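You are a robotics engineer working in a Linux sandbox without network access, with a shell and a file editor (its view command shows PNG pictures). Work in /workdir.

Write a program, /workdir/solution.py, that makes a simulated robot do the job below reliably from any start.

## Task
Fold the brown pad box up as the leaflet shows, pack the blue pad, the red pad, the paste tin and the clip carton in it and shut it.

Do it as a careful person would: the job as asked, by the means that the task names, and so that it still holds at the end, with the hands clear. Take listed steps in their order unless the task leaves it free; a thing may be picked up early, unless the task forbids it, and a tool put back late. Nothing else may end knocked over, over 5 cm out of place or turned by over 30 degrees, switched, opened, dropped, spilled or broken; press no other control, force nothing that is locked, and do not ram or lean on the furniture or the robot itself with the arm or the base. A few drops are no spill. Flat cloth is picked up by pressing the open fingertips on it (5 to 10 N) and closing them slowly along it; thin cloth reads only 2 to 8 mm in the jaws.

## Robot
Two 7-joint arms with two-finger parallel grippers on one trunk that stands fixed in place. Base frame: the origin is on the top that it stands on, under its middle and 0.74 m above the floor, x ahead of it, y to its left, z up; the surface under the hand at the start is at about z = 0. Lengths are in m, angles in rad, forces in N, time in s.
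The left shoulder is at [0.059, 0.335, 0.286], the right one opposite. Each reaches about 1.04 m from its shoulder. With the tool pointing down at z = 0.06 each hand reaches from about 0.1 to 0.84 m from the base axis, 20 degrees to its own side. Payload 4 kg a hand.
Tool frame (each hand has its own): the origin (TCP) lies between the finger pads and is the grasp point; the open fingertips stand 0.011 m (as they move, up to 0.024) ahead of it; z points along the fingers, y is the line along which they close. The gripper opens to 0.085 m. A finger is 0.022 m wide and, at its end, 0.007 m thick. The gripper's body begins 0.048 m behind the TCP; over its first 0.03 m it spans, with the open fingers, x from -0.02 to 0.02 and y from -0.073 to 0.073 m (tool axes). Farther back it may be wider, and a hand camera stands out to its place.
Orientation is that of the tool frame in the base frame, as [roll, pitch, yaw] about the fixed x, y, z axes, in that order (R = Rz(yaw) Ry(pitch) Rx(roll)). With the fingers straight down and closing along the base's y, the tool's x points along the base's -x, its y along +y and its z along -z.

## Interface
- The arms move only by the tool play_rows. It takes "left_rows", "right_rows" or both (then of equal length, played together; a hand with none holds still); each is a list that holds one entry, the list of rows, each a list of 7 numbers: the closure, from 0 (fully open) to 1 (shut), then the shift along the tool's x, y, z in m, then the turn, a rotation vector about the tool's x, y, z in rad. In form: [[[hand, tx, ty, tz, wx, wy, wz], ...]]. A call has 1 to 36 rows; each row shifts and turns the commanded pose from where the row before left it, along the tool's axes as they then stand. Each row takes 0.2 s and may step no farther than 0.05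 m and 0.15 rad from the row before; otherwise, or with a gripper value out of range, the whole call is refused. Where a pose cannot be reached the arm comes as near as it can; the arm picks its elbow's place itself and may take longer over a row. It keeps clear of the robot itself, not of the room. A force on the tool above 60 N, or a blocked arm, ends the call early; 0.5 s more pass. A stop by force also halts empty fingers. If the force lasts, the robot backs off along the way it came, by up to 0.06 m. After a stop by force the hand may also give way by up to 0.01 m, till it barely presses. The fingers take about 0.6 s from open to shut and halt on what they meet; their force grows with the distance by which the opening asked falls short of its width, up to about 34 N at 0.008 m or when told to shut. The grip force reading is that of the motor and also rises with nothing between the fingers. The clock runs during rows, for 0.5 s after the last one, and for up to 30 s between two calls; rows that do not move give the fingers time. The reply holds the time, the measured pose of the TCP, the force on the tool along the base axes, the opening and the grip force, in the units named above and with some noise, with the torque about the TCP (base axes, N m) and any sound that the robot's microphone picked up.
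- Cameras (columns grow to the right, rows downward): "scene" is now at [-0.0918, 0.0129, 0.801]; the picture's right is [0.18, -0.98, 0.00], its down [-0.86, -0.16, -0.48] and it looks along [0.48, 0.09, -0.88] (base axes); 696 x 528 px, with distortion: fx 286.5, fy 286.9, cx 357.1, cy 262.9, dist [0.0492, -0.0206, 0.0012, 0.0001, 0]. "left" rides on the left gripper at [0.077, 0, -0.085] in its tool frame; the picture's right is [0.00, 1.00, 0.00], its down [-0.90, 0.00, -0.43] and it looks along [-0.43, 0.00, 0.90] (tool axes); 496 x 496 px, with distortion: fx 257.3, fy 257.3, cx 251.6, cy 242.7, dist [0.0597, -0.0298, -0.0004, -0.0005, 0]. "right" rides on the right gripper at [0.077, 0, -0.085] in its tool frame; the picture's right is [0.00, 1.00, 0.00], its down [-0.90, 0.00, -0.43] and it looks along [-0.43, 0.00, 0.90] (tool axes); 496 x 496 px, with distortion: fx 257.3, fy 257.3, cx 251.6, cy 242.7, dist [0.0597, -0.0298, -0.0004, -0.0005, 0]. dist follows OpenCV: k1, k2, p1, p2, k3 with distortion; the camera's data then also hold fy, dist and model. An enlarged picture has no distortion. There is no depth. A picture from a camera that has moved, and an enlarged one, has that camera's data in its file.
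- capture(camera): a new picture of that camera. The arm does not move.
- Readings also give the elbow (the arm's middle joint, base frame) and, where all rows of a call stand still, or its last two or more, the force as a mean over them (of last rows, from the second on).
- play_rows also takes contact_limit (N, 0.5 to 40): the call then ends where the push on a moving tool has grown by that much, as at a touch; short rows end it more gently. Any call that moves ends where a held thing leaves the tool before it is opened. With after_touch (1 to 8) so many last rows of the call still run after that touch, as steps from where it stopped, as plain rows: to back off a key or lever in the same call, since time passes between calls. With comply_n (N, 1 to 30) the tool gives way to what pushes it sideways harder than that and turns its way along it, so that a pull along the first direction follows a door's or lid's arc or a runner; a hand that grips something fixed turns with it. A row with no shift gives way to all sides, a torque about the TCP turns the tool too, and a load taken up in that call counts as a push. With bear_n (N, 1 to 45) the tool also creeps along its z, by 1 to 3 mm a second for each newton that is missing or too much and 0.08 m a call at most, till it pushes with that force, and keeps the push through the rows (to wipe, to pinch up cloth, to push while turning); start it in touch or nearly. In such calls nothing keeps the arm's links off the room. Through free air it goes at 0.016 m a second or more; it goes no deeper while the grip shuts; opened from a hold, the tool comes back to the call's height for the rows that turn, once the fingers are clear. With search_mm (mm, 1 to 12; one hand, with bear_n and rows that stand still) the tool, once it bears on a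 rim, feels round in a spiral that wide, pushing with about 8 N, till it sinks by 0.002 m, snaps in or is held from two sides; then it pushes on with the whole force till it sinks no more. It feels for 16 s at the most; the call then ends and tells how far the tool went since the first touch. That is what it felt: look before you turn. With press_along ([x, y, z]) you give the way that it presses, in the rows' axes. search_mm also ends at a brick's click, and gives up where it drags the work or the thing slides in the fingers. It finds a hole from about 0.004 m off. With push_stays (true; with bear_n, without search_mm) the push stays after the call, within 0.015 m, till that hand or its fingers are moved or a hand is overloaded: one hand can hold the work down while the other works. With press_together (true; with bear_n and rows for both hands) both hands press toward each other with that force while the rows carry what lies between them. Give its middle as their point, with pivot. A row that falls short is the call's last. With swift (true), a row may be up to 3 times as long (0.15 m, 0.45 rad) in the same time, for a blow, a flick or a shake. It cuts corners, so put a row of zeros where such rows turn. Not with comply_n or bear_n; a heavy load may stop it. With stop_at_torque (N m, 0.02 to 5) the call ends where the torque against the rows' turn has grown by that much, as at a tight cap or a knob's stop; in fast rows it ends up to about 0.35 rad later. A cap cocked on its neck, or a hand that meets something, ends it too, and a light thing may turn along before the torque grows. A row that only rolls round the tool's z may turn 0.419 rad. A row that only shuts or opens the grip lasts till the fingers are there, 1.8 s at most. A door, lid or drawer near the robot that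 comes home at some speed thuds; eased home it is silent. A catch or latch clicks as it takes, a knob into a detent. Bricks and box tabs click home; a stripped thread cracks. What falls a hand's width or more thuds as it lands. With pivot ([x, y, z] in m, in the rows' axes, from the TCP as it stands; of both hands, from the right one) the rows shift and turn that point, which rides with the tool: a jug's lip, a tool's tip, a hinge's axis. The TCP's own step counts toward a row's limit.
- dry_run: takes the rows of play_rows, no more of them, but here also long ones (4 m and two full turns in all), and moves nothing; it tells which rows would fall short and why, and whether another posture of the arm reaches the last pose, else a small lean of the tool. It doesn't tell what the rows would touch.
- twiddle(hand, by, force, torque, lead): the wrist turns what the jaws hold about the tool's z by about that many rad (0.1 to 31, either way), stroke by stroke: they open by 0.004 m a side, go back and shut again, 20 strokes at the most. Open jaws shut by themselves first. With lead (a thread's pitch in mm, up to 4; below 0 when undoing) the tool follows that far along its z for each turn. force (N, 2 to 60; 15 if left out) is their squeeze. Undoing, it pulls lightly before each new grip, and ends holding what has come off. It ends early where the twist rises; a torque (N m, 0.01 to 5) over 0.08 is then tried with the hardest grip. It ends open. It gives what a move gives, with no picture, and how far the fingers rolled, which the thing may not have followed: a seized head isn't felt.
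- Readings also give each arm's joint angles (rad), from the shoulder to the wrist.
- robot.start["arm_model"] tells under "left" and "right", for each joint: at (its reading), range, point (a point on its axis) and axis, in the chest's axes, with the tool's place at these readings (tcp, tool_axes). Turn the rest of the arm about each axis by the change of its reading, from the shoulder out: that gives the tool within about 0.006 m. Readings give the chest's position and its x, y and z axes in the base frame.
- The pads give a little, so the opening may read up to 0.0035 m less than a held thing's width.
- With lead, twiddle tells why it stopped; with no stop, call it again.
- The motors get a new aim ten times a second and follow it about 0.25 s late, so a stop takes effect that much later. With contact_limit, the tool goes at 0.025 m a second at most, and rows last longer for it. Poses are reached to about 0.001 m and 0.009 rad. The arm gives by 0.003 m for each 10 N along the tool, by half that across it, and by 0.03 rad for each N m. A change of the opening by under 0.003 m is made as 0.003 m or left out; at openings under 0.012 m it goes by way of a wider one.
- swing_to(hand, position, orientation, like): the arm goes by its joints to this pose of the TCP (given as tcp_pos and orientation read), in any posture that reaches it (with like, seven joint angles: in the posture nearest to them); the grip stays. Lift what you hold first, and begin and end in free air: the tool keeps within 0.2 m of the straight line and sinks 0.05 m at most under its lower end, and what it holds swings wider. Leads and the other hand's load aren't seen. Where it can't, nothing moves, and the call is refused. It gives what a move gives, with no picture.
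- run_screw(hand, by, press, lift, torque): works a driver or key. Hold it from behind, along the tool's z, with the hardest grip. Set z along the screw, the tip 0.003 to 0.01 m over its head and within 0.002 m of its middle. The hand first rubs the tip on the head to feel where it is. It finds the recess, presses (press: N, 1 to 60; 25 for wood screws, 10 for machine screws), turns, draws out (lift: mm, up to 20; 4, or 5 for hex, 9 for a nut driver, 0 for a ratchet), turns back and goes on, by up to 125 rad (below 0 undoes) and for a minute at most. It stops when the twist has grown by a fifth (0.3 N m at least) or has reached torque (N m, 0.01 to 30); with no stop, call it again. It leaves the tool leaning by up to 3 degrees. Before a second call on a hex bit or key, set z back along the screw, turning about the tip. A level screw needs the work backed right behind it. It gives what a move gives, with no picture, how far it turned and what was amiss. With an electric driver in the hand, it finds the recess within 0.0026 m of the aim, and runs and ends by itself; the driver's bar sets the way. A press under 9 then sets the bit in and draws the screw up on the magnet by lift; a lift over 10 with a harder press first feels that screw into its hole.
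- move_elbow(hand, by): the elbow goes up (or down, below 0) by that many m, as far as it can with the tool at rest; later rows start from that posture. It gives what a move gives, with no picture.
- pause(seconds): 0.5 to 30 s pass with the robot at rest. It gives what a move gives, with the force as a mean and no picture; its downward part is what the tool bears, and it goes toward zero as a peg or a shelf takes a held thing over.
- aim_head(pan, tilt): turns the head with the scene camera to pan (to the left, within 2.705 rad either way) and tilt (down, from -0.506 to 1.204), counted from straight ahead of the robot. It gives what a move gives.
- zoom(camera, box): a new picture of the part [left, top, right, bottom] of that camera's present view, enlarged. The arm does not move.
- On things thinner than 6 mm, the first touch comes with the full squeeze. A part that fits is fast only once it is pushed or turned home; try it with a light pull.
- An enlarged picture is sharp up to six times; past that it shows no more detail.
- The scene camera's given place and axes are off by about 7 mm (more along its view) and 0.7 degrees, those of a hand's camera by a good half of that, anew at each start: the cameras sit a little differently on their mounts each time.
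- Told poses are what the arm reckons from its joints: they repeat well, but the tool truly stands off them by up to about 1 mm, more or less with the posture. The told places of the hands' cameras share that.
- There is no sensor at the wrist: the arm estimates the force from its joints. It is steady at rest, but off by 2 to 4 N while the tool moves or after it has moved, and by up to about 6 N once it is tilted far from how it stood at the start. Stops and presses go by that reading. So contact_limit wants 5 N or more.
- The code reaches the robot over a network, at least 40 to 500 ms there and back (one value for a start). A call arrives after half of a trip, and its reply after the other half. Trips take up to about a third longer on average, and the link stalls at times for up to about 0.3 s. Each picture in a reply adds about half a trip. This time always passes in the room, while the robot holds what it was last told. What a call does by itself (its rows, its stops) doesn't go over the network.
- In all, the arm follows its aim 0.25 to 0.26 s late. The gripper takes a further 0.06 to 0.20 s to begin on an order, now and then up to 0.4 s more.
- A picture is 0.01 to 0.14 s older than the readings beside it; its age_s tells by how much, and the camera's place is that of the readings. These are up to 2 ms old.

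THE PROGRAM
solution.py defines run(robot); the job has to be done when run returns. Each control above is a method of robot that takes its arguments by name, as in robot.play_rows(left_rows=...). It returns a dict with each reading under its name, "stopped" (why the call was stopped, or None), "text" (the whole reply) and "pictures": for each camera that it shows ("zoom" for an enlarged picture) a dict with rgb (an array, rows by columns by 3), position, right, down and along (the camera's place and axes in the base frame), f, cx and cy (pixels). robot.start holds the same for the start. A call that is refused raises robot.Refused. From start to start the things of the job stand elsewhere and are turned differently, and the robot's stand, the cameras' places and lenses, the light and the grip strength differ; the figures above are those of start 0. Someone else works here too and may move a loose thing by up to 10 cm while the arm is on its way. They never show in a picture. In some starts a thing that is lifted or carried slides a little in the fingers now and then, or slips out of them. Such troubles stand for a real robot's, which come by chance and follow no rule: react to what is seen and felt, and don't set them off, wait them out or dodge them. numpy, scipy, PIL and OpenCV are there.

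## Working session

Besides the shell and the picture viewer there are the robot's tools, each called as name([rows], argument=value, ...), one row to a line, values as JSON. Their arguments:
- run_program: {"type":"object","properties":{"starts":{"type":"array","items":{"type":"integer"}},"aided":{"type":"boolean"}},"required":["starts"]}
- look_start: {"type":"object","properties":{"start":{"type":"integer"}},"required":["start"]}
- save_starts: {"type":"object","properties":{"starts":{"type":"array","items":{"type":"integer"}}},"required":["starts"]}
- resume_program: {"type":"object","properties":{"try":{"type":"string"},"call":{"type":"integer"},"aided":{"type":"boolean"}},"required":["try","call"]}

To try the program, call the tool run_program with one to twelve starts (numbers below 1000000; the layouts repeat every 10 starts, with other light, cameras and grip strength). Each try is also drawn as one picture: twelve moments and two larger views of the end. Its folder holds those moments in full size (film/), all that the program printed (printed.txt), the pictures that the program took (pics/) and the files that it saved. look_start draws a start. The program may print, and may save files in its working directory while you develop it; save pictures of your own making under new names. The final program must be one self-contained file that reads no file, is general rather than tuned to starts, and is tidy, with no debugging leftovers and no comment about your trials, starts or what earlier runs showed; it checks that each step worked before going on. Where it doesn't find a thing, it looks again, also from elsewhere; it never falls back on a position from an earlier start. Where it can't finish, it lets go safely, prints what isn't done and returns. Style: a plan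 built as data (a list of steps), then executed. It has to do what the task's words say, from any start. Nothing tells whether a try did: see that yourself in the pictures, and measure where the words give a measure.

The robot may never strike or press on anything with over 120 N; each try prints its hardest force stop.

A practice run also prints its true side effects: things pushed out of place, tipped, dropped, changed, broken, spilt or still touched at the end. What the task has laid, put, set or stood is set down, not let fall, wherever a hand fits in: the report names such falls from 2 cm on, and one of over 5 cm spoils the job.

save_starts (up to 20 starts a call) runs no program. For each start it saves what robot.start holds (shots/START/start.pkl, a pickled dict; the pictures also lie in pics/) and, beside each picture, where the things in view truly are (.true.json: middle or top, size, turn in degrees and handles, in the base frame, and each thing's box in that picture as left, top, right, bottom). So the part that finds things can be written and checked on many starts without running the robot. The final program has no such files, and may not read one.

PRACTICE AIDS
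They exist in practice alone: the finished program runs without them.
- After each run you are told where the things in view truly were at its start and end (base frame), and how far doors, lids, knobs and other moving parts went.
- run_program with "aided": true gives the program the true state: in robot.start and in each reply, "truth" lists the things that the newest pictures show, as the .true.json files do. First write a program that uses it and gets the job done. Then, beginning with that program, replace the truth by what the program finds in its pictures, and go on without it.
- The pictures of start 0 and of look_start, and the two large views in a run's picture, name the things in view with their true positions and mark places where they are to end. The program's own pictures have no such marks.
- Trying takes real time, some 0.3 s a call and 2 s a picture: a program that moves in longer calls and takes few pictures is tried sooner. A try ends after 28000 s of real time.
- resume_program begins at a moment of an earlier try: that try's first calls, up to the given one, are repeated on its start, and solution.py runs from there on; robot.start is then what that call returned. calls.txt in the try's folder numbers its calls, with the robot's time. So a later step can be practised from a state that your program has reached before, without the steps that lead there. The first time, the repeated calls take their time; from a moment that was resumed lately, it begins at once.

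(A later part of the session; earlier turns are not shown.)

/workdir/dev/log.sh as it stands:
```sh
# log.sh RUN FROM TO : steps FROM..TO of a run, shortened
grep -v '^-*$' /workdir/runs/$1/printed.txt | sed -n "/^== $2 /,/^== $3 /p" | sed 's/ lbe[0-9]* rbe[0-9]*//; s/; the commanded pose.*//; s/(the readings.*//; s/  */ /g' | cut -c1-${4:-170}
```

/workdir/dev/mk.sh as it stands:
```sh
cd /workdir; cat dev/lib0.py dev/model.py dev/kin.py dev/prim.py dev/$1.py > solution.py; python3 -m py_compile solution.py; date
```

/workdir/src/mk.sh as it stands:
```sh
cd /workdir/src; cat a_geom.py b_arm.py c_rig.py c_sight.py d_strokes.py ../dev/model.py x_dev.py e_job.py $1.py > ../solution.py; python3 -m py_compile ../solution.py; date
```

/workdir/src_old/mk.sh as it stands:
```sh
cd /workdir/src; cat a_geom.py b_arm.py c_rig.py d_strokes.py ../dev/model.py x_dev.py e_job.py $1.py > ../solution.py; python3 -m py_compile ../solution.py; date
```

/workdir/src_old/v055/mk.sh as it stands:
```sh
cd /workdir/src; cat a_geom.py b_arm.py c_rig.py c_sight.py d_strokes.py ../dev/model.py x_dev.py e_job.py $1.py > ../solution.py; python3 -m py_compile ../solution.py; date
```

View /tmp/a.png

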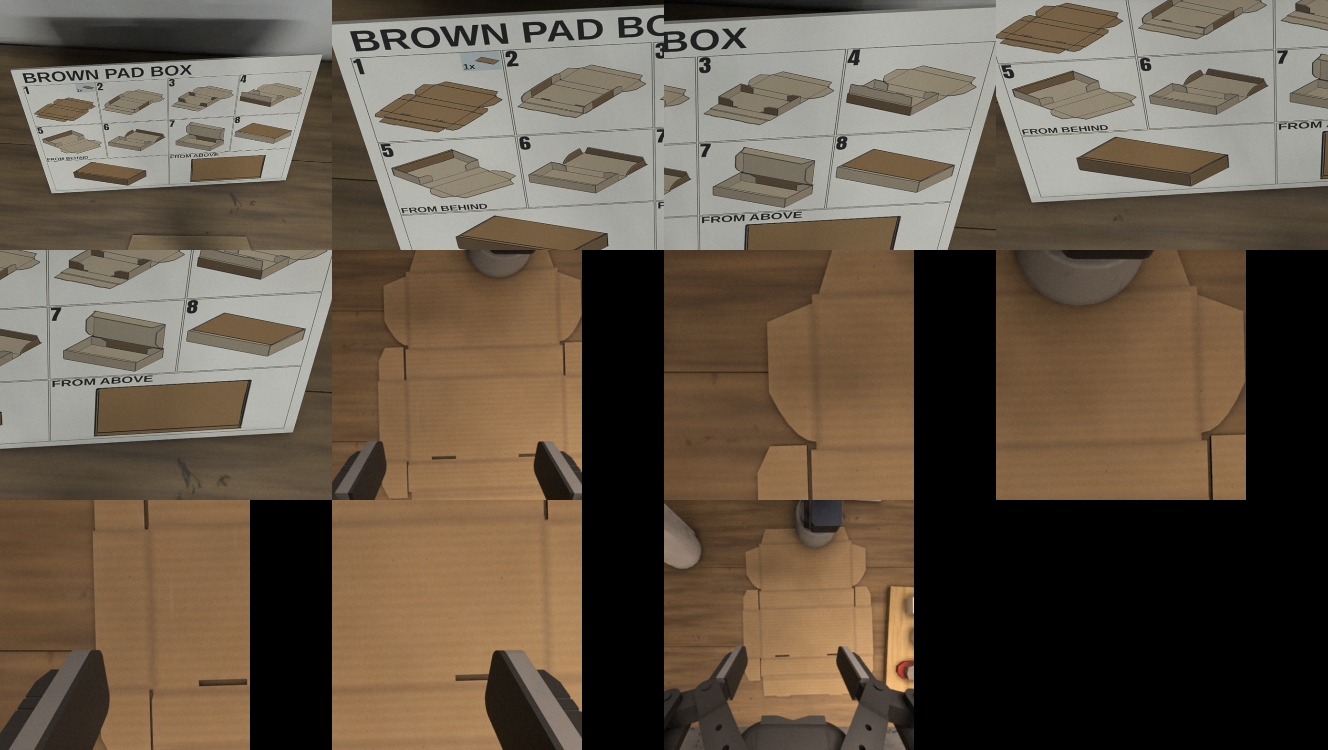

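```bash
cd /workdir; sh src/mk.sh m1
```

```text
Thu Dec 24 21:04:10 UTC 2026
```

run_program(starts=[33,34,43,45,52,57], aided=true)

```text
start 33: the program ran to its end; ended at 1142 s after 720 calls; force stops 0; side effects: none; picture: runs/060_start33/film.png
truly, at the start (base frame, m): brown pad box middle [0.077, -0.127, 0.002], turned 51.0 degrees; blue pad middle [0.344, -0.049, 0.021], turned 51.0 degrees; brown pad box inside top [0.075, -0.126, 0.003], turned 51.0 degrees; red pad middle [0.286, 0.001, 0.021], turned 46.0 degrees; paste tin middle [0.226, 0.053, 0.023], turned 57.0 degrees; clip carton middle [0.169, 0.102, 0.023], turned 53.0 degrees; pad kit board middle [0.256, 0.027, 0.006], turned 49.0 degrees; brown pad box right front ear middle [0.233, -0.073, 0.002], turned to -0.0 degrees (shut 90.0, open 0.0); brown pad box inner wall middle [0.182, -0.212, 0.002], turned to -0.0 degrees (shut 90.0, open 0.0); brown pad box right side middle [0.165, -0.018, 0.002], turned to 0.0 degrees (shut 90.0, open 0.0); brown pad box wall top middle [0.163, -0.197, 0.002], turned to -0.0 degrees (shut 90.0, open 0.0); brown pad box front wall middle [0.144, -0.181, 0.002], turned to -0.0 degrees (shut 90.0, open 0.0); brown pad box right back ear middle [0.098, 0.035, 0.002], turned to 0.0 degrees (shut 90.0, open 0.0)
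truly, at the end (base frame, m): brown pad box middle [-0.172, -0.223, 0.002], turned 91.0 degrees; brown pad box inside top [-0.174, -0.223, 0.003], turned 91.0 degrees; beige shorts middle [-0.429, -0.531, 0.036], its own corners (two of the hem, then the upper outer ends) [[-0.403, -0.575, 0.001], [-0.323, -0.488, 0.001], [-0.392, -0.401, 0.004], [-0.513, -0.491, 0.002]], the middle of its top edge [-0.39, -0.464, 0.001], 17% lying open; brown pad box left lid wing middle [-0.174, -0.337, 0.027], turned to 91.0 degrees (shut 90.0, open 0.0); pad kit board middle [0.256, 0.027, 0.006], turned 49.0 degrees; brown pad box left side middle [-0.169, -0.342, 0.023], turned to 89.3 degrees (shut 90.0, open 0.0); brown pad box left back ear middle [-0.231, -0.319, 0.023], turned to 89.3 degrees (shut 90.0, open 0.0); brown pad box right front ear middle [-0.113, -0.13, 0.023], turned to 89.5 degrees (shut 90.0, open 0.0); brown pad box wall top middle [-0.111, -0.222, 0.045], turned to 80.9 degrees (shut 90.0, open 0.0); brown pad box front wall middle [-0.108, -0.222, 0.023], turned to 89.4 degrees (shut 90.0, open 0.0); brown pad box inner wall middle [-0.115, -0.222, 0.025], turned to 98.0 degrees (shut 90.0, open 0.0); brown pad box right side middle [-0.175, -0.104, 0.023], turned to 89.3 degrees (shut 90.0, open 0.0); brown pad box lid middle [-0.179, -0.223, 0.043], turned to 94.1 degrees (shut 90.0, open 0.0); brown pad box right lid wing middle [-0.179, -0.11, 0.027], turned to 94.4 degrees (shut 90.0, open 0.0); brown pad box lid flap middle [-0.119, -0.222, 0.025], turned to 85.4 degrees (shut 90.0, open 0.0); brown pad box back wall middle [-0.237, -0.225, 0.023], turned to 87.2 degrees (shut 90.0, open 0.0)
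truly, parts that move: brown pad box right front ear turns from 90 (shut) to 0 (open) degrees: -0 at the start, -74.9 to 151.4 on the way, 89.5 at the end; brown pad box inner wall turns from 90 (shut) to 0 (open) degrees: -0 at the start, -3.9 to 109.4 on the way, 98 at the end; brown pad box right side turns from 90 (shut) to 0 (open) degrees: 0 at the start, -0.1 to 160 on the way, 89.3 at the end; brown pad box wall top turns from 90 (shut) to 0 (open) degrees: -0 at the start, -0 to 113.2 on the way, 80.9 at the end; brown pad box front wall turns from 90 (shut) to 0 (open) degrees: -0 at the start, -0.1 to 92 on the way, 89.4 at the end; brown pad box right back ear turns from 90 (shut) to 0 (open) degrees: 0 at the start, -74.8 to 163.4 on the way, 89.3 at the end; brown pad box left front ear turns from 90 (shut) to 0 (open) degrees: -0 at the start, -71.7 to 144.4 on the way, 89.5 at the end; brown pad box back wall turns from 90 (shut) to 0 (open) degrees: -0 at the start, -0.2 to 90.6 on the way, 87.2 at the end
0 #707 1117s
  work1713 B87 L94 T85 | lag [0 0 2] F [ 2 -2  3] w0 | -0.172 -0.223 0 #709 1120s
  work1714 B87 L94 T85 | lag [0 0 0] F [ 0 -1  0] w0 | -0.172 -0.223 0 #710 1121s
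   SEE 0.78 err [-1.9 -0.5  1.6] moved 0.005 | [93, 86, 72, 92, 50] 381 | [90, 91, 71, 93, 63] 369 #715
  REST    B87 L94 T85 | lag [0 0 0] F [-1 -1 -1] w0 | -0.172 -0.223 0 #715 1123s
  END     F89 R81 I98 B87 L94 T85 lS89 rS89 lfe90 rfe90 lbe89 rbe89 lW94 rW91 | lag [0 0 0] F [-1  1  0] w0 | -0.172 -0.223 1 #720 1141s
--------------------------------------------------------------------------------------------------------------------------------------------------------------------------------------------------------------------------------------------------------------------------------------------------------------------------------------------------------------------------------------------------------------------------------------------------------------------------------------------------------------------------------------------------------------------------------------------------------------------------------------------------------------------------------------------------------------------------------------------------------------------------------------------------------------------------------------------------------------------------------------------------------------------------------------------------------------------------------------------------------------------------------------------------------------------------------------------------------------------------------------------------------------------------------------------------------------------------------------------------------------------------------------------------------------------------------------------------------------------------------------------------------------------------------------------------------------------------------------------------------------------------------------------------------------------------------------------------------------------------------------------------------------------------------------------------------------------------------------------------------------------------------------------------------------------------------------------------------------------------------------------------------------------------------------------------------------------------------------------------------------------------------------------------------------------------------

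start 34: the program ran to its end; ended at 1363 s after 830 calls; force stops 0; side effects: pad box lid is still touched; picture: runs/060_start34/film.png
truly, at the start (base frame, m): brown pad box middle [0.264, -0.018, 0.002], turned 92.0 degrees; blue pad middle [0.43, 0.238, 0.021], turned 89.0 degrees; brown pad box inside top [0.262, -0.018, 0.003], turned 92.0 degrees; red pad middle [0.353, 0.242, 0.021], turned 84.0 degrees; paste tin middle [0.274, 0.246, 0.023], turned 95.0 degrees; clip carton middle [0.199, 0.249, 0.023], turned 91.0 degrees; brown pad box wall top middle [0.374, -0.015, 0.002], turned to -0.0 degrees (shut 90.0, open 0.0); brown pad box inner wall middle [0.399, -0.014, 0.002], turned to -0.0 degrees (shut 90.0, open 0.0); brown pad box front wall middle [0.35, -0.015, 0.002], turned to -0.0 degrees (shut 90.0, open 0.0); brown pad box right front ear middle [0.347, 0.125, 0.002], turned to -0.0 degrees (shut 90.0, open 0.0); brown pad box left front ear middle [0.356, -0.156, 0.002], turned to -0.0 degrees (shut 90.0, open 0.0); brown pad box right side middle [0.259, 0.122, 0.002], turned to 0.0 degrees (shut 90.0, open 0.0); brown pad box left side middle [0.268, -0.159, 0.002], turned to 0.0 degrees (shut 90.0, open 0.0); brown pad box back wall middle [0.178, -0.021, 0.002], turned to -0.0 degrees (shut 90.0, open 0.0); brown pad box right back ear middle [0.174, 0.119, 0.002], turned to 0.0 degrees (shut 90.0, open 0.0); pad kit board middle [0.314, 0.244, 0.006], turned 87.0 degrees
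truly, at the end (base frame, m): brown pad box middle [0.375, -0.201, 0.002], turned 45.0 degrees; blue pad middle [0.326, -0.23, 0.012], turned 69.0 degrees; brown pad box inside top [0.374, -0.2, 0.003], turned 45.0 degrees; red pad middle [0.4, -0.152, 0.012], turned 19.0 degrees; paste tin middle [0.432, -0.187, 0.014], turned 98.0 degrees; clip carton middle [0.373, -0.241, 0.014], turned 56.0 degrees; brown pad box lid flap middle [0.379, -0.205, 0.102], turned to 40.8 degrees (shut 90.0, open 0.0); brown pad box lid middle [0.336, -0.162, 0.064], turned to 106.2 degrees (shut 90.0, open 0.0); brown pad box wall top middle [0.418, -0.245, 0.045], turned to 81.2 degrees (shut 90.0, open 0.0); brown pad box back wall middle [0.317, -0.143, 0.013], turned to 32.7 degrees (shut 90.0, open 0.0); brown pad box left lid wing middle [0.266, -0.249, 0.054], turned to 103.3 degrees (shut 90.0, open 0.0); brown pad box front wall middle [0.421, -0.247, 0.023], turned to 89.4 degrees (shut 90.0, open 0.0); brown pad box inner wall middle [0.416, -0.242, 0.025], turned to 97.7 degrees (shut 90.0, open 0.0); brown pad box right lid wing middle [0.423, -0.092, 0.054], turned to 103.5 degrees (shut 90.0, open 0.0); brown pad box left back ear middle [0.27, -0.254, 0.023], turned to 161.6 degrees (shut 90.0, open 0.0); brown pad box left side middle [0.291, -0.286, 0.023], turned to 88.6 degrees (shut 90.0, open 0.0)
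truly, parts that move: brown pad box wall top turns from 90 (shut) to 0 (open) degrees: -0 at the start, -0.1 to 122.7 on the way, 81.2 at the end; brown pad box inner wall turns from 90 (shut) to 0 (open) degrees: -0 at the start, -2.6 to 109.1 on the way, 97.7 at the end; brown pad box front wall turns from 90 (shut) to 0 (open) degrees: -0 at the start, -0.1 to 92.7 on the way, 89.4 at the end; brown pad box right front ear turns from 90 (shut) to 0 (open) degrees: -0 at the start, -58.2 to 156 on the way, 89.6 at the end; brown pad box left front ear turns from 90 (shut) to 0 (open) degrees: -0 at the start, -59.3 to 144.6 on the way, 89.6 at the end; brown pad box right side turns from 90 (shut) to 0 (open) degrees: 0 at the start, 0 to 155.5 on the way, 88.6 at the end; brown pad box left side turns from 90 (shut) to 0 (open) degrees: 0 at the start, 0 to 156.9 on the way, 88.6 at the end; brown pad box back wall turns from 90 (shut) to 0 (open) degrees: -0 at the start, -0.2 to 63.2 on the way, 32.7 at the end
110, 106] 128 | [48, 93, 37, 106, 103] 153 #830
  REST    B33 L106 T41 | lag [-1  0  0] F [-1 -2  2] w0 | 0.375 -0.201 -45 #830 1362s
   AGAIN
Traceback (most recent call last):
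  File "solution.py", line 2575, in do
    (self.fold if isinstance(step, Stroke) else self.pack)(step)
    ~~~~~~~~~~~~~~~~~~~~~~~~~~~~~~~~~~~~~~~~~~~~~~~~~~~~~~^^^^^^
  File "solution.py", line 2517, in fold
    raise Failed("the card does not stay as it should")
<run_path>.Failed: the card does not stay as it should
--------------------------------------------------------------------------------------------------------------------------------------------------------------------------------------------------------------------------------------------------------------------------------------------------------------------------------------------------------------------------------------------------------------------------------------------------------------------------------------------------------------------------------------------------------------------------------------------------------------------------------------------------------------------------------------------------------------------------------------------------------------------------------------------------------------------------------------------------------------------------------------------------------------------------------------------------------------------------------------------------------------------------------------------------------------------------------------------------------------------------------------------------------------------------------------------------------------------------------------------------------------------------------------------------------------------------------------------------------------------------------------------------------------------------------------------------------------------------------------------------------------------------------------------------------------------------------------------------------------------------------------------------------------------------------------------------------------------------------------------------------------------------------------------------------------------------------------------------------------------------------------------------------------------------------------------------------------------------------------------------------------------------------------------------------------------------------

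start 43: the program ran to its end; ended at 1900 s after 988 calls; force stops 4, the hardest at 72 N; side effects: pad box lid is still touched; picture: runs/060_start43/film.png
truly, at the start (base frame, m): brown pad box middle [0.077, -0.127, 0.002], turned 51.0 degrees; blue pad middle [0.344, -0.049, 0.021], turned 51.0 degrees; brown pad box inside top [0.075, -0.126, 0.003], turned 51.0 degrees; red pad middle [0.286, 0.001, 0.021], turned 46.0 degrees; paste tin middle [0.226, 0.053, 0.023], turned 57.0 degrees; clip carton middle [0.169, 0.102, 0.023], turned 53.0 degrees; pad kit board middle [0.256, 0.027, 0.006], turned 49.0 degrees; brown pad box right front ear middle [0.233, -0.073, 0.002], turned to -0.0 degrees (shut 90.0, open 0.0); brown pad box inner wall middle [0.182, -0.212, 0.002], turned to -0.0 degrees (shut 90.0, open 0.0); brown pad box wall top middle [0.163, -0.197, 0.002], turned to -0.0 degrees (shut 90.0, open 0.0)
truly, at the end (base frame, m): brown pad box middle [-0.172, -0.225, 0.002], turned 90.0 degrees; blue pad middle [-0.183, -0.274, 0.012], turned 109.0 degrees; brown pad box inside top [-0.173, -0.225, 0.003], turned 90.0 degrees; red pad middle [-0.183, -0.169, 0.012], turned 68.0 degrees; paste tin middle [-0.138, -0.173, 0.014], turned 57.0 degrees; clip carton middle [-0.142, -0.256, 0.014], turned 103.0 degrees; brown pad box lid flap middle [-0.159, -0.225, 0.11], turned to 45.4 degrees (shut 90.0, open 0.0); brown pad box lid middle [-0.22, -0.225, 0.073], turned to 90.7 degrees (shut 90.0, open 0.0); brown pad box wall top middle [-0.111, -0.226, 0.045], turned to 83.5 degrees (shut 90.0, open 0.0); brown pad box back wall middle [-0.25, -0.225, 0.018], turned to 47.9 degrees (shut 90.0, open 0.0); brown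 pad box left lid wing middle [-0.209, -0.333, 0.064], turned to 116.1 degrees (shut 90.0, open 0.0); brown pad box front wall middle [-0.107, -0.226, 0.023], turned to 89.4 degrees (shut 90.0, open 0.0); brown pad box right lid wing middle [-0.208, -0.117, 0.063], turned to 113.2 degrees (shut 90.0, open 0.0); brown pad box inner wall middle [-0.114, -0.226, 0.024], turned to 95.4 degrees (shut 90.0, open 0.0); brown pad box left back ear middle [-0.212, -0.331, 0.023], turned to 148.8 degrees (shut 90.0, open 0.0); brown pad box right back ear middle [-0.211, -0.118, 0.023], turned to 152.3 degrees (shut 90.0, open 0.0)
truly, parts that move: brown pad box right front ear turns from 90 (shut) to 0 (open) degrees: -0 at the start, -43.7 to 148.1 on the way, 89.6 at the end; brown pad box inner wall turns from 90 (shut) to 0 (open) degrees: -0 at the start, -5.2 to 107 on the way, 95.4 at the end; brown pad box wall top turns from 90 (shut) to 0 (open) degrees: -0 at the start, -0 to 124.3 on the way, 83.5 at the end; brown pad box right side turns from 90 (shut) to 0 (open) degrees: 0 at the start, 0 to 151.9 on the way, 91.8 at the end; brown pad box front wall turns from 90 (shut) to 0 (open) degrees: -0 at the start, -0.1 to 92.6 on the way, 89.4 at the end; brown pad box right back ear turns from 90 (shut) to 0 (open) degrees: 0 at the start, -49 to 163 on the way, 152.3 at the end; brown pad box back wall turns from 90 (shut) to 0 (open) degrees: -0 at the start, -0.2 to 63.5 on the way, 47.9 at the end; brown pad box left front ear turns from 90 (shut) to 0 (open) degrees: -0 at the start, -64.4 to 144.6 on the way, 89.5 at the end
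88, 87, 82, 95] 223 | [87, 92, 81, 92, 28] 248 #988
  REST    B48 L91 T45 | lag [0 0 1] F [ 0 -1 -1] w0 | -0.172 -0.225 -1 #988 1898s
   AGAIN
Traceback (most recent call last):
  File "solution.py", line 2575, in do
    (self.fold if isinstance(step, Stroke) else self.pack)(step)
    ~~~~~~~~~~~~~~~~~~~~~~~~~~~~~~~~~~~~~~~~~~~~~~~~~~~~~~^^^^^^
  File "solution.py", line 2517, in fold
    raise Failed("the card does not stay as it should")
<run_path>.Failed: the card does not stay as it should
-----------------------------------------------------------------------------------------------------------------------------------------------------------------------------------------------------------------------------------------------------------------------------------------------------------------------------------------------------------------------------------------------------------------------------------------------------------------------------------------------------------------------------------------------------------------------------------------------------------------------------------------------------------------------------------------------------------------------------------------------------------------------------------------------------------------------------------------------------------------------------------------------------------------------------------------------------------------------------------------------------------------------------------------------------------------------------------------------------------------------------------------------------------------------------------------------------------------------------------------------------------------------------------------------------------------------------------------------------------------------------------------------------------------------------------------------------------------------------------------------------------------------------------------------------------------------------------------------------------------------------------------------------------------------------------------------------------------------------------------------------------------------------------------------------------------------------------------------------------------------------------------------------------------------------------------------------------------------------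---------------------------------------------------------------------------------------------------

start 45: the program ran to its end; ended at 1591 s after 876 calls; force stops 0; side effects: none; picture: runs/060_start45/film.png
truly, at the start (base frame, m): brown pad box middle [0.047, -0.164, 0.002], turned 45.0 degrees; blue pad middle [0.316, -0.062, 0.021], turned 41.0 degrees; brown pad box inside top [0.046, -0.163, 0.003], turned 45.0 degrees; red pad middle [0.268, -0.002, 0.021], turned 36.0 degrees; paste tin middle [0.218, 0.059, 0.023], turned 47.0 degrees; clip carton middle [0.171, 0.118, 0.023], turned 43.0 degrees; pad kit board middle [0.243, 0.028, 0.006], turned 39.0 degrees
truly, at the end (base frame, m): brown pad box middle [-0.176, -0.226, 0.002], turned 90.0 degrees; brown pad box inside top [-0.178, -0.226, 0.003], turned 90.0 degrees; beige shorts middle [-0.429, -0.531, 0.036], its own corners (two of the hem, then the upper outer ends) [[-0.403, -0.575, 0.001], [-0.323, -0.488, 0.001], [-0.392, -0.401, 0.004], [-0.513, -0.491, 0.002]], the middle of its top edge [-0.39, -0.464, 0.001], 17% lying open; pad kit board middle [0.243, 0.028, 0.006], turned 39.0 degrees; brown pad box left lid wing middle [-0.182, -0.339, 0.027], turned to 96.0 degrees (shut 90.0, open 0.0); brown pad box left side middle [-0.177, -0.345, 0.023], turned to 89.5 degrees (shut 90.0, open 0.0); brown pad box right front ear middle [-0.115, -0.134, 0.023], turned to 89.5 degrees (shut 90.0, open 0.0); brown pad box wall top middle [-0.115, -0.226, 0.045], turned to 81.4 degrees (shut 90.0, open 0.0); brown pad box lid middle [-0.183, -0.226, 0.042], turned to 94.7 degrees (shut 90.0, open 0.0); brown pad box front wall middle [-0.112, -0.226, 0.023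], turned to 89.4 degrees (shut 90.0, open 0.0); brown pad box right side middle [-0.175, -0.107, 0.023], turned to 89.6 degrees (shut 90.0, open 0.0); brown pad box right lid wing middle [-0.18, -0.113, 0.027], turned to 96.2 degrees (shut 90.0, open 0.0); brown pad box inner wall middle [-0.119, -0.226, 0.025], turned to 97.6 degrees (shut 90.0, open 0.0); brown pad box back wall middle [-0.241, -0.225, 0.023], turned to 87.2 degrees (shut 90.0, open 0.0); brown pad box lid flap middle [-0.123, -0.226, 0.023], turned to 84.8 degrees (shut 90.0, open 0.0)
truly, parts that move: brown pad box right front ear turns from 90 (shut) to 0 (open) degrees: -0 at the start, -77.3 to 148.6 on the way, 89.5 at the end; brown pad box right side turns from 90 (shut) to 0 (open) degrees: 0 at the start, 0 to 160.7 on the way, 89.6 at the end; brown pad box inner wall turns from 90 (shut) to 0 (open) degrees: -0 at the start, -4.6 to 109 on the way, 97.6 at the end; brown pad box wall top turns from 90 (shut) to 0 (open) degrees: -0 at the start, -0 to 124.7 on the way, 81.4 at the end; brown pad box front wall turns from 90 (shut) to 0 (open) degrees: -0 at the start, -1.6 to 92.3 on the way, 89.4 at the end; brown pad box right back ear turns from 90 (shut) to 0 (open) degrees: 0 at the start, -77.5 to 163.7 on the way, 89.3 at the end; brown pad box back wall turns from 90 (shut) to 0 (open) degrees: -0 at the start, -0.2 to 90.6 on the way, 87.2 at the end; brown pad box right lid wing turns from 90 (shut) to 0 (open) degrees: 0 at the start, 0 to 172 on the way, 96.2 at the end
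w0 | -0.176 -0.226 -0 #863 1565s
  work1713 B87 L94 T85 | lag [0 1 1] F [ 1 -1  5] w0 | -0.176 -0.226 -0 #865 1568s
  work1714 B87 L95 T85 | lag [0 0 0] F [ 1  0 -1] w0 | -0.176 -0.226 -0 #866 1570s
   SEE 0.82 err [-0.6  0.1 -0. ] moved 0.004 | [89, 93, 64, 94, 45] 445 #871
  REST    B87 L95 T85 | lag [ 0  0 -1] F [ 0 -1 -2] w0 | -0.176 -0.226 -0 #871 1572s
  END     F89 R81 I98 B87 L95 T85 lS90 rS90 lfe90 rfe90 lbe89 rbe90 lW96 rW96 | lag [0 0 0] F [ 2 -3  0] w0 | -0.176 -0.226 -0 #876 1590s
-----------------------------------------------------------------------------------------------------------------------------------------------------------------------------------------------------------------------------------------------------------------------------------------------------------------------------------------------------------------------------------------------------------------------------------------------------------------------------------------------------------------------------------------------------------------------------------------------------------------------------------------------------------------------------------------------------------------------------------------------------------------------------------------------------------------------------------------------------------------------------------------------------------------------------------------------------------------------------------------------------------------------------------------------------------------------------------------------------------------------------------------------------------------------------------------------------------------------------------------------------------------------------------------------------------------------------------------------------------------------------------------------------------------------------------------------------------------------------------------------------------------------------------------------------------------------------------------------------------------------------------------------------------------------------------------------------------------------------------------------------------------------------------------------------------------------------------------------------------------------------------------------------------------------------------------------------------------------------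---------------------------------------------------------------------------------------------------

start 52: the program ran to its end; ended at 1248 s after 826 calls; force stops 0; side effects: none; picture: runs/060_start52/film.png
truly, at the start (base frame, m): brown pad box middle [0.294, -0.037, 0.002], turned 79.0 degrees; blue pad middle [0.418, 0.28, 0.021], turned 90.0 degrees; brown pad box inside top [0.293, -0.037, 0.003], turned 79.0 degrees; red pad middle [0.341, 0.283, 0.021], turned 85.0 degrees; paste tin middle [0.261, 0.285, 0.023], turned 96.0 degrees; clip carton middle [0.186, 0.288, 0.023], turned 92.0 degrees; brown pad box right front ear middle [0.407, 0.085, 0.002], turned to -0.0 degrees (shut 90.0, open 0.0); brown pad box right side middle [0.32, 0.101, 0.002], turned to 0.0 degrees (shut 90.0, open 0.0); brown pad box front wall middle [0.379, -0.053, 0.002], turned to -0.0 degrees (shut 90.0, open 0.0); brown pad box wall top middle [0.403, -0.058, 0.002], turned to -0.0 degrees (shut 90.0, open 0.0); brown pad box inner wall middle [0.427, -0.062, 0.002], turned to -0.0 degrees (shut 90.0, open 0.0); brown pad box right back ear middle [0.237, 0.117, 0.002], turned to 0.0 degrees (shut 90.0, open 0.0); brown pad box back wall middle [0.21, -0.021, 0.002], turned to -0.0 degrees (shut 90.0, open 0.0); brown pad box right lid wing middle [0.152, 0.122, 0.002], turned to 0.0 degrees (shut 90.0, open 0.0); brown pad box left front ear middle [0.355, -0.191, 0.002], turned to -0.0 degrees (shut 90.0, open 0.0); pad kit board middle [0.301, 0.284, 0.006], turned 88.0 degrees
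truly, at the end (base frame, m): brown pad box middle [0.457, -0.259, 0.002], turned 50.0 degrees; blue pad middle [0.413, -0.294, 0.012], turned 70.0 degrees; brown pad box inside top [0.456, -0.258, 0.003], turned 50.0 degrees; red pad middle [0.484, -0.21, 0.012], turned 31.0 degrees; paste tin middle [0.515, -0.242, 0.014], turned 101.0 degrees; clip carton middle [0.46, -0.303, 0.014], turned 58.0 degrees; beige shorts middle [0.222, -0.629, 0.036], its own corners (two of the hem, then the upper outer ends) [[0.272, -0.641, 0.001], [0.266, -0.524, 0.001], [0.156, -0.511, 0.004], [0.134, -0.66, 0.002]], the middle of its top edge [0.202, -0.553, 0.001], 17% lying open; brown pad box left lid wing middle [0.323, -0.295, 0.072], turned to 94.9 degrees (shut 90.0, open 0.0); brown pad box left side middle [0.382, -0.35, 0.023], turned to 91.6 degrees (shut 90.0, open 0.0); pad box leaflet middle [-0.17, -0.022, 0.133], turned 88.0 degrees; brown pad box lid flap middle [0.401, -0.213, 0.14], turned to 47.5 degrees (shut 90.0, open 0.0); brown pad box left back ear middle [0.353, -0.295, 0.022], turned to 98.6 degrees (shut 90.0, open 0.0); brown pad box wall top middle [0.504, -0.298, 0.045], turned to 81.0 degrees (shut 90.0, open 0.0); brown pad box inner wall middle [0.501, -0.296, 0.025], turned to 97.9 degrees (shut 90.0, open 0.0); brown pad box front wall middle [0.507, -0.301, 0.023], turned to 89.4 degrees (shut 90.0, open 0.0); brown pad box lid middle [0.383, -0.198, 0.072], turned to 82.9 degrees (shut 90.0, open 0.0)
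truly, parts that move: brown pad box right front ear turns from 90 (shut) to 0 (open) degrees: -0 at the start, -70.9 to 156.6 on the way, 89.6 at the end; brown pad box right side turns from 90 (shut) to 0 (open) degrees: 0 at the start, 0 to 159 on the way, 91.6 at the end; brown pad box front wall turns from 90 (shut) to 0 (open) degrees: -0 at the start, -0 to 93.4 on the way, 89.4 at the end; brown pad box wall top turns from 90 (shut) to 0 (open) degrees: -0 at the start, -0.1 to 120.5 on the way, 81 at the end; brown pad box inner wall turns from 90 (shut) to 0 (open) degrees: -0 at the start, -6.5 to 109.3 on the way, 97.9 at the end; brown pad box right back ear turns from 90 (shut) to 0 (open) degrees: 0 at the start, -70.8 to 162.1 on the way, 98.4 at the end; brown pad box back wall turns from 90 (shut) to 0 (open) degrees: -0 at the start, -0.2 to 58.9 on the way, 17.2 at the end; brown pad box right lid wing turns from 90 (shut) to 0 (open) degrees: 0 at the start, 0 to 172 on the way, 95.6 at the end
| [77, 44, 111, 88, 63, 83, 79] -3 | [78, 44, -29, 87, 27, 87, 51] 10 #787
   SEE 0.47 err [-500.7  279.2  -52.4] moved 0.007 | [81, 34, 110, 89, 58, 76, -1] 12 #807
   SEE 0.46 err [-499.7  279.5  -52.2] moved 0.008 | [80, 34, -5, 76, 58, 18, -2] -6 #826
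Traceback (most recent call last):
  File "solution.py", line 2453, in take_up
    self.look()
    ~~~~~~~~~^^
  File "solution.py", line 2214, in look
    raise Failed("the box is not to be seen")
<run_path>.Failed: the box is not to be seen
--------------------------------------------------------------------------------------------------------------------------------------------------------------------------------------------------------------------------------------------------------------------------------------------------------------------------------------------------------------------------------------------------------------------------------------------------------------------------------------------------------------------------------------------------------------------------------------------------------------------------------------------------------------------------------------------------------------------------------------------------------------------------------------------------------------------------------------------------------------------------------------------------------------------------------------------------------------------------------------------------------------------------------------------------------------------------------------------------------------------------------------------------------------------------------------------------------------------------------------------------------------------------------------------------------------------------------------------------------------------------------------------------------------------------------------------------------------------------------------------------------------------------------------------------------------------------------------------------------------------------------------------------------------------------------------------------------------------------------------------------------------------------------------------------------------------------------------------------------------------------------------------------------------------------------------------------------------------------------------------------------------------------------------------------------------------------------

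start 57: the program ran to its end; ended at 1348 s after 856 calls; force stops 0; side effects: none; picture: runs/060_start57/film.png
truly, at the start (base frame, m): brown pad box middle [0.021, -0.182, 0.002], turned 43.0 degrees; blue pad middle [0.354, -0.043, 0.021], turned 50.0 degrees; brown pad box inside top [0.02, -0.181, 0.003], turned 43.0 degrees; red pad middle [0.297, 0.009, 0.021], turned 45.0 degrees; paste tin middle [0.238, 0.062, 0.023], turned 56.0 degrees; clip carton middle [0.183, 0.113, 0.023], turned 52.0 degrees; pad kit board middle [0.268, 0.035, 0.006], turned 48.0 degrees
truly, at the end (base frame, m): brown pad box middle [-0.177, -0.225, 0.002], turned 90.0 degrees; brown pad box inside top [-0.179, -0.225, 0.003], turned 90.0 degrees; beige shorts middle [-0.429, -0.531, 0.036], its own corners (two of the hem, then the upper outer ends) [[-0.403, -0.575, 0.001], [-0.323, -0.488, 0.001], [-0.392, -0.401, 0.004], [-0.513, -0.491, 0.002]], the middle of its top edge [-0.39, -0.464, 0.001], 17% lying open; brown pad box left lid wing middle [-0.182, -0.339, 0.028], turned to 91.1 degrees (shut 90.0, open 0.0); brown pad box left side middle [-0.177, -0.345, 0.023], turned to 89.2 degrees (shut 90.0, open 0.0); pad kit board middle [0.268, 0.035, 0.006], turned 48.0 degrees; brown pad box right front ear middle [-0.117, -0.133, 0.023], turned to 89.5 degrees (shut 90.0, open 0.0); brown pad box wall top middle [-0.116, -0.225, 0.045], turned to 81.5 degrees (shut 90.0, open 0.0); brown pad box lid middle [-0.185, -0.225, 0.044], turned to 93.5 degrees (shut 90.0, open 0.0); brown pad box front wall middle [-0.113, -0.225, 0.023], turned to 89.4 degrees (shut 90.0, open 0.0); brown pad box right side middle [-0.178, -0.106, 0.023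], turned to 89.2 degrees (shut 90.0, open 0.0); brown pad box right lid wing middle [-0.182, -0.112, 0.028], turned to 95.6 degrees (shut 90.0, open 0.0); brown pad box inner wall middle [-0.12, -0.225, 0.025], turned to 97.4 degrees (shut 90.0, open 0.0); brown pad box lid flap middle [-0.125, -0.225, 0.026], turned to 86.0 degrees (shut 90.0, open 0.0); brown pad box back wall middle [-0.243, -0.225, 0.023], turned to 87.1 degrees (shut 90.0, open 0.0)
truly, parts that move: brown pad box right front ear turns from 90 (shut) to 0 (open) degrees: -0 at the start, -42.9 to 148.2 on the way, 89.5 at the end; brown pad box right side turns from 90 (shut) to 0 (open) degrees: 0 at the start, 0 to 151.2 on the way, 89.2 at the end; brown pad box wall top turns from 90 (shut) to 0 (open) degrees: -0 at the start, -0 to 124.9 on the way, 81.5 at the end; brown pad box inner wall turns from 90 (shut) to 0 (open) degrees: -0 at the start, -5.6 to 108.8 on the way, 97.4 at the end; brown pad box right back ear turns from 90 (shut) to 0 (open) degrees: 0 at the start, -45.1 to 163.8 on the way, 89.3 at the end; brown pad box front wall turns from 90 (shut) to 0 (open) degrees: -0 at the start, -0.1 to 93.7 on the way, 89.4 at the end; brown pad box back wall turns from 90 (shut) to 0 (open) degrees: -0 at the start, -0.4 to 90.6 on the way, 87.1 at the end; brown pad box right lid wing turns from 90 (shut) to 0 (open) degrees: 0 at the start, 0 to 172 on the way, 95.6 at the end
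0.225 0 #843 1321s
  work1713 B87 L93 T86 | lag [1 0 2] F [2 1 7] w0 | -0.177 -0.225 0 #845 1325s
  work1714 B87 L94 T86 | lag [0 0 0] F [0 1 0] w0 | -0.177 -0.225 0 #846 1326s
   SEE 0.80 err [ 0.3 -0.2 -0. ] moved 0.003 | [91, 90, 68, 82, 51] 411 | [89, 92, 65, 82, 46] 419 #851
  REST    B87 L94 T86 | lag [0 0 0] F [ 0  0 -1] w0 | -0.177 -0.225 0 #851 1329s
  END     F89 R82 I97 B87 L94 T86 lS89 rS89 lfe90 rfe90 lbe89 rbe90 lW96 rW91 | lag [0 0 0] F [ 1  2 -2] w0 | -0.177 -0.225 0 #856 1347s
-----------------------------------------------------------------------------------------------------------------------------------------------------------------------------------------------------------------------------------------------------------------------------------------------------------------------------------------------------------------------------------------------------------------------------------------------------------------------------------------------------------------------------------------------------------------------------------------------------------------------------------------------------------------------------------------------------------------------------------------------------------------------------------------------------------------------------------------------------------------------------------------------------------------------------------------------------------------------------------------------------------------------------------------------------------------------------------------------------------------------------------------------------------------------------------------------------------------------------------------------------------------------------------------------------------------------------------------------------------------------------------------------------------------------------------------------------------------------------------------------------------------------------------------------------------------------------------------------------------------------------------------------------------------------------------------------------------------------------------------------------------------------------------------------------------------------------------------------------------------------------------------------------------------------------------------------------------------------------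---------------------------------------------------------------------------------------------------
```

```bash
cd /workdir; for s in 34 43 52; do sh dev/log.sh 060_start$s 12 13 | tail -8 | cut -c1-130;  sh dev/log.sh 060_start$s 17 99 150 | grep -v "THING\|packed" | head -12; echo; done; sh dev/log.sh 060_start33 17 99 150 | grep -v "THING\|packed" | head -8
```

```text
 sett1330 T46 | lag [ 0 0 -1] F [ 1 -2 -1] w0 | 0.388 -0.207 -46 #477 779s
 work1536 T46 | lag [0 0 0] F [-2 -1 1] w46 | 0.389 -0.209 -45 #484 786s
 work1537 T46 | lag [0 0 0] F [-2 -2 0] w3 | 0.389 -0.209 -46 #485 788s
 work1538 B63 T46 | lag [-3 -1 0] F [-5 -5 -4] w3 | 0.391 -0.211 -46 #486 792s
 work1539 B39 L-2 T46 | lag [ 1 -1 -1] F [ 3 -3 -7] w3 | 0.391 -0.211 -46 #487 793s
 SEE 0.79 err [-1.4 -1. -0.2] moved 0.004 | [22, 0, 49, 100, 95] 381 | [22, 0, 48, 99, 102] 394 | [22, 0, 49, 99, 101] 372 #493
 REST B23 T46 | lag [0 0 0] F [-1 0 -1] w41 | 0.391 -0.210 -45 #493 797s
== 13 pack the blue pad #493
== 17 shut the lid #618
 costs ['1.3', '1.4', '1.4']
 left z[ 0.17 0. -0.98] x[-1. 0. -0.2] 0 c0.7 right z[-0.5 0.22 -0.84] x[-0. -1. -0.3] 0 c0.7
 sett1686 B23 T46 | lag [ 1 0 -1] F [ 1 0 -1] w0 | 0.391 -0.210 -45 #643 1013s
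 work1691 B23 T46 | lag [-1 0 -1] F [ 2 -3 0] w0 | 0.390 -0.210 -45 #646 1016s
 work1692 B23 L74 T54 | lag [ 1 1 14] F [-9 2 20] w0 | 0.390 -0.210 -45 #647 1023s
 work1695 B49 L74 T54 | lag [ 0 -1 0] F [-1 0 0] w0 | 0.390 -0.210 -45 #648 1024s
 work1696 B32 L118 T46 | lag [1 1 3] F [ 0 -2 6] w0 | 0.390 -0.210 -45 #649 1027s
 SEE 0.45 err [1.8 1.5 0. ] moved 0.003 | [46] -19 | [74] -11 #652
 work1702 B32 L118 T46 | lag [-1 -1 0] F [-1 0 0] w0 | 0.390 -0.210 -45 #653 1034s
 work1704 B24 L85 T46 | lag [-1 0 0] F [-2 -2 2] w0 | 0.399 -0.229 -50 #654 1036s
 work1706 B24 L87 T46 | lag [-1 0 0] F [-3 0 2] w0 | 0.411 -0.242 -51 #655 1037s

 sett1330 T46 | lag [ 0 0 -1] F [-1 1 0] w0 | -0.146 -0.257 -31 #508 925s
 work1536 T46 | lag [0 1 0] F [ 2 -1 0] w46 | -0.147 -0.259 -30 #515 934s
 work1537 T46 | lag [0 0 1] F [ 3 -4 0] w5 | -0.147 -0.259 -30 #516 941s
 work1538 B64 L3 T46 | lag [ 0 -2 0] F [-1 -9 -3] w3 | -0.147 -0.260 -30 #517 944s
 work1539 B36 L6 T46 | lag [ 1 -2 0] F [ 3 -8 0] w3 | -0.147 -0.260 -30 #518 946s
 SEE 0.74 err [-0.7 -0.9 -0.2] moved 0.002 | [23, 0, 46, 103, 97] 363 | [22, 0, 47, 99, 92] 370 #524
 REST B23 T46 | lag [0 0 0] F [2 1 0] w41 | -0.147 -0.259 -31 #524 950s
== 13 pack the blue pad #524
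== 17 shut the lid #723
 costs ['1.9', '1.9', '1.9']
 right z[ 0.17 0. -0.98] x[-1. 0. -0.2] 0 c1.0 left z[-0.5 -0.22 -0.84] x[ 0. 1. -0.3] 0 c0.8
 sett1686 B23 T46 | lag [1 0 0] F [ 2 1 -2] w0 | -0.174 -0.223 0 #750 1310s
 work1691 B23 T46 | lag [0 0 0] F [ 1 0 -1] w0 | -0.175 -0.223 0 #753 1313s
 work1692 B52 L69 T46 | lag [-9 0 15] F [-16 -8 38] w0 | -0.175 -0.223 0 #754 1320s
 work1695 B53 L70 T46 | lag [-1 0 0] F [ 0 1 -1] w0 | -0.175 -0.223 0 #755 1321s
 STOP stopped in row 4 (right hand): the force on the tool passed its limit at 72 N 
 work1696 B52 L69 T46 | lag [0 0 0] F [ 1 -1 9] w0 | -0.172 -0.223 0 #756 1323s
 the right hand was stopped
 SEE 0.71 err [-0.2 -1. -0.1] moved 0.003 | [50, 74, 35, 97, 102] 321 #760
 REST B52 L70 T46 | lag [0 0 0] F [ 1 -1 8] w0 | -0.172 -0.223 0 #760 1324s

 SEE 0.62 err [-3.6 -1.1 -0.9] moved 0.005 #435
 work1536 T45 | lag [ 0 -1 0] F [-1 0 0] w46 | 0.392 -0.205 -44 #436 657s
 work1537 T45 | lag [ 0 -1 1] F [-1 -3 -2] w3 | 0.392 -0.205 -44 #437 660s
 work1538 B59 L4 T45 | lag [-3 -1 1] F [-6 -3 1] w3 | 0.394 -0.207 -45 #438 663s
 work1539 B36 L1 T45 | lag [ 1 -1 -1] F [ 3 -3 -4] w3 | 0.395 -0.208 -45 #439 664s
 SEE 0.73 err [ 0. -0. -0.9] moved 0.009 | [20, 0, 44, 104, 97] 312 | [20, 0, 45, 100, 98] 299 | [20, 0, 44, 100, 98] 305 #445
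 REST B20 T45 | lag [0 0 0] F [ 1 0 -2] w41 | 0.393 -0.205 -43 #445 668s
== 13 pack the blue pad #445
== 17 shut the lid #613
 costs ['1.4', '1.4', '1.4']
 left z[ 0. 0. -1.] x[-1. 0. 0.] 0 c0.4 right z[-0.5 -0.22 -0.84] x[-0. -1. 0.3] 0 c0.7
 swing off like by 0.16 [ 1.237 0.042 -0.351 2.054 0.22 1.168 1.216] [ 1.089 0.05 -0.508 2.051 0.232 1.169 1.202]
 sett1686 B20 T45 | lag [1 0 0] F [ 2 -1 -1] w0 | 0.393 -0.205 -43 #638 904s
 SEE 0.77 err [-2.4 0.2 -0.1] moved 0.003 #640
 work1691 B20 T45 | lag [0 0 0] F [-3 0 -1] w0 | 0.392 -0.205 -43 #641 906s
 work1692 B20 L78 T64 | lag [ 0 0 13] F [-9 3 19] w0 | 0.392 -0.205 -43 #642 914s
 work1695 B41 L77 T64 | lag [0 0 0] F [ 0 -1 0] w0 | 0.392 -0.205 -43 #643 915s
 work1696 L137 T54 | lag [6 0 9] F [ 5 -1 10] w0 | 0.392 -0.205 -43 #644 917s
 SEE 0.47 err [-0.5 1.1 1. ] moved 0.005 | [42] -9 | [46] 5 #647
 work1702 L138 T54 | lag [0 0 0] F [ 0 -2 -1] w0 | 0.392 -0.204 -43 #648 924s

== 17 shut the lid #660
 costs ['1.9', '1.9', '1.9']
 right z[ 0. 0. -1.] x[-1. 0. 0.] 0 c0.7 left z[-0.5 -0.22 -0.84] x[ 0. 1. -0.3] 0 c0.8
 sett1686 B26 L-1 T44 | lag [1 0 0] F [4 0 0] w0 | -0.176 -0.224 0 #687 1083s
 work1691 B26 L-1 T44 | lag [0 1 0] F [ 1 -1 -1] w0 | -0.176 -0.224 0 #690 1086s
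 work1692 B91 L28 T44 | lag [0 0 1] F [-2 -1 2] w0 | -0.177 -0.224 0 #691 1093s
 work1695 B91 L28 T44 | lag [0 0 0] F [0 0 0] w0 | -0.177 -0.224 0 #692 1094s
 work1696 B91 L60 T44 | lag [0 1 1] F [0 0 3] w0 | -0.176 -0.224 0 #693 1097s
```

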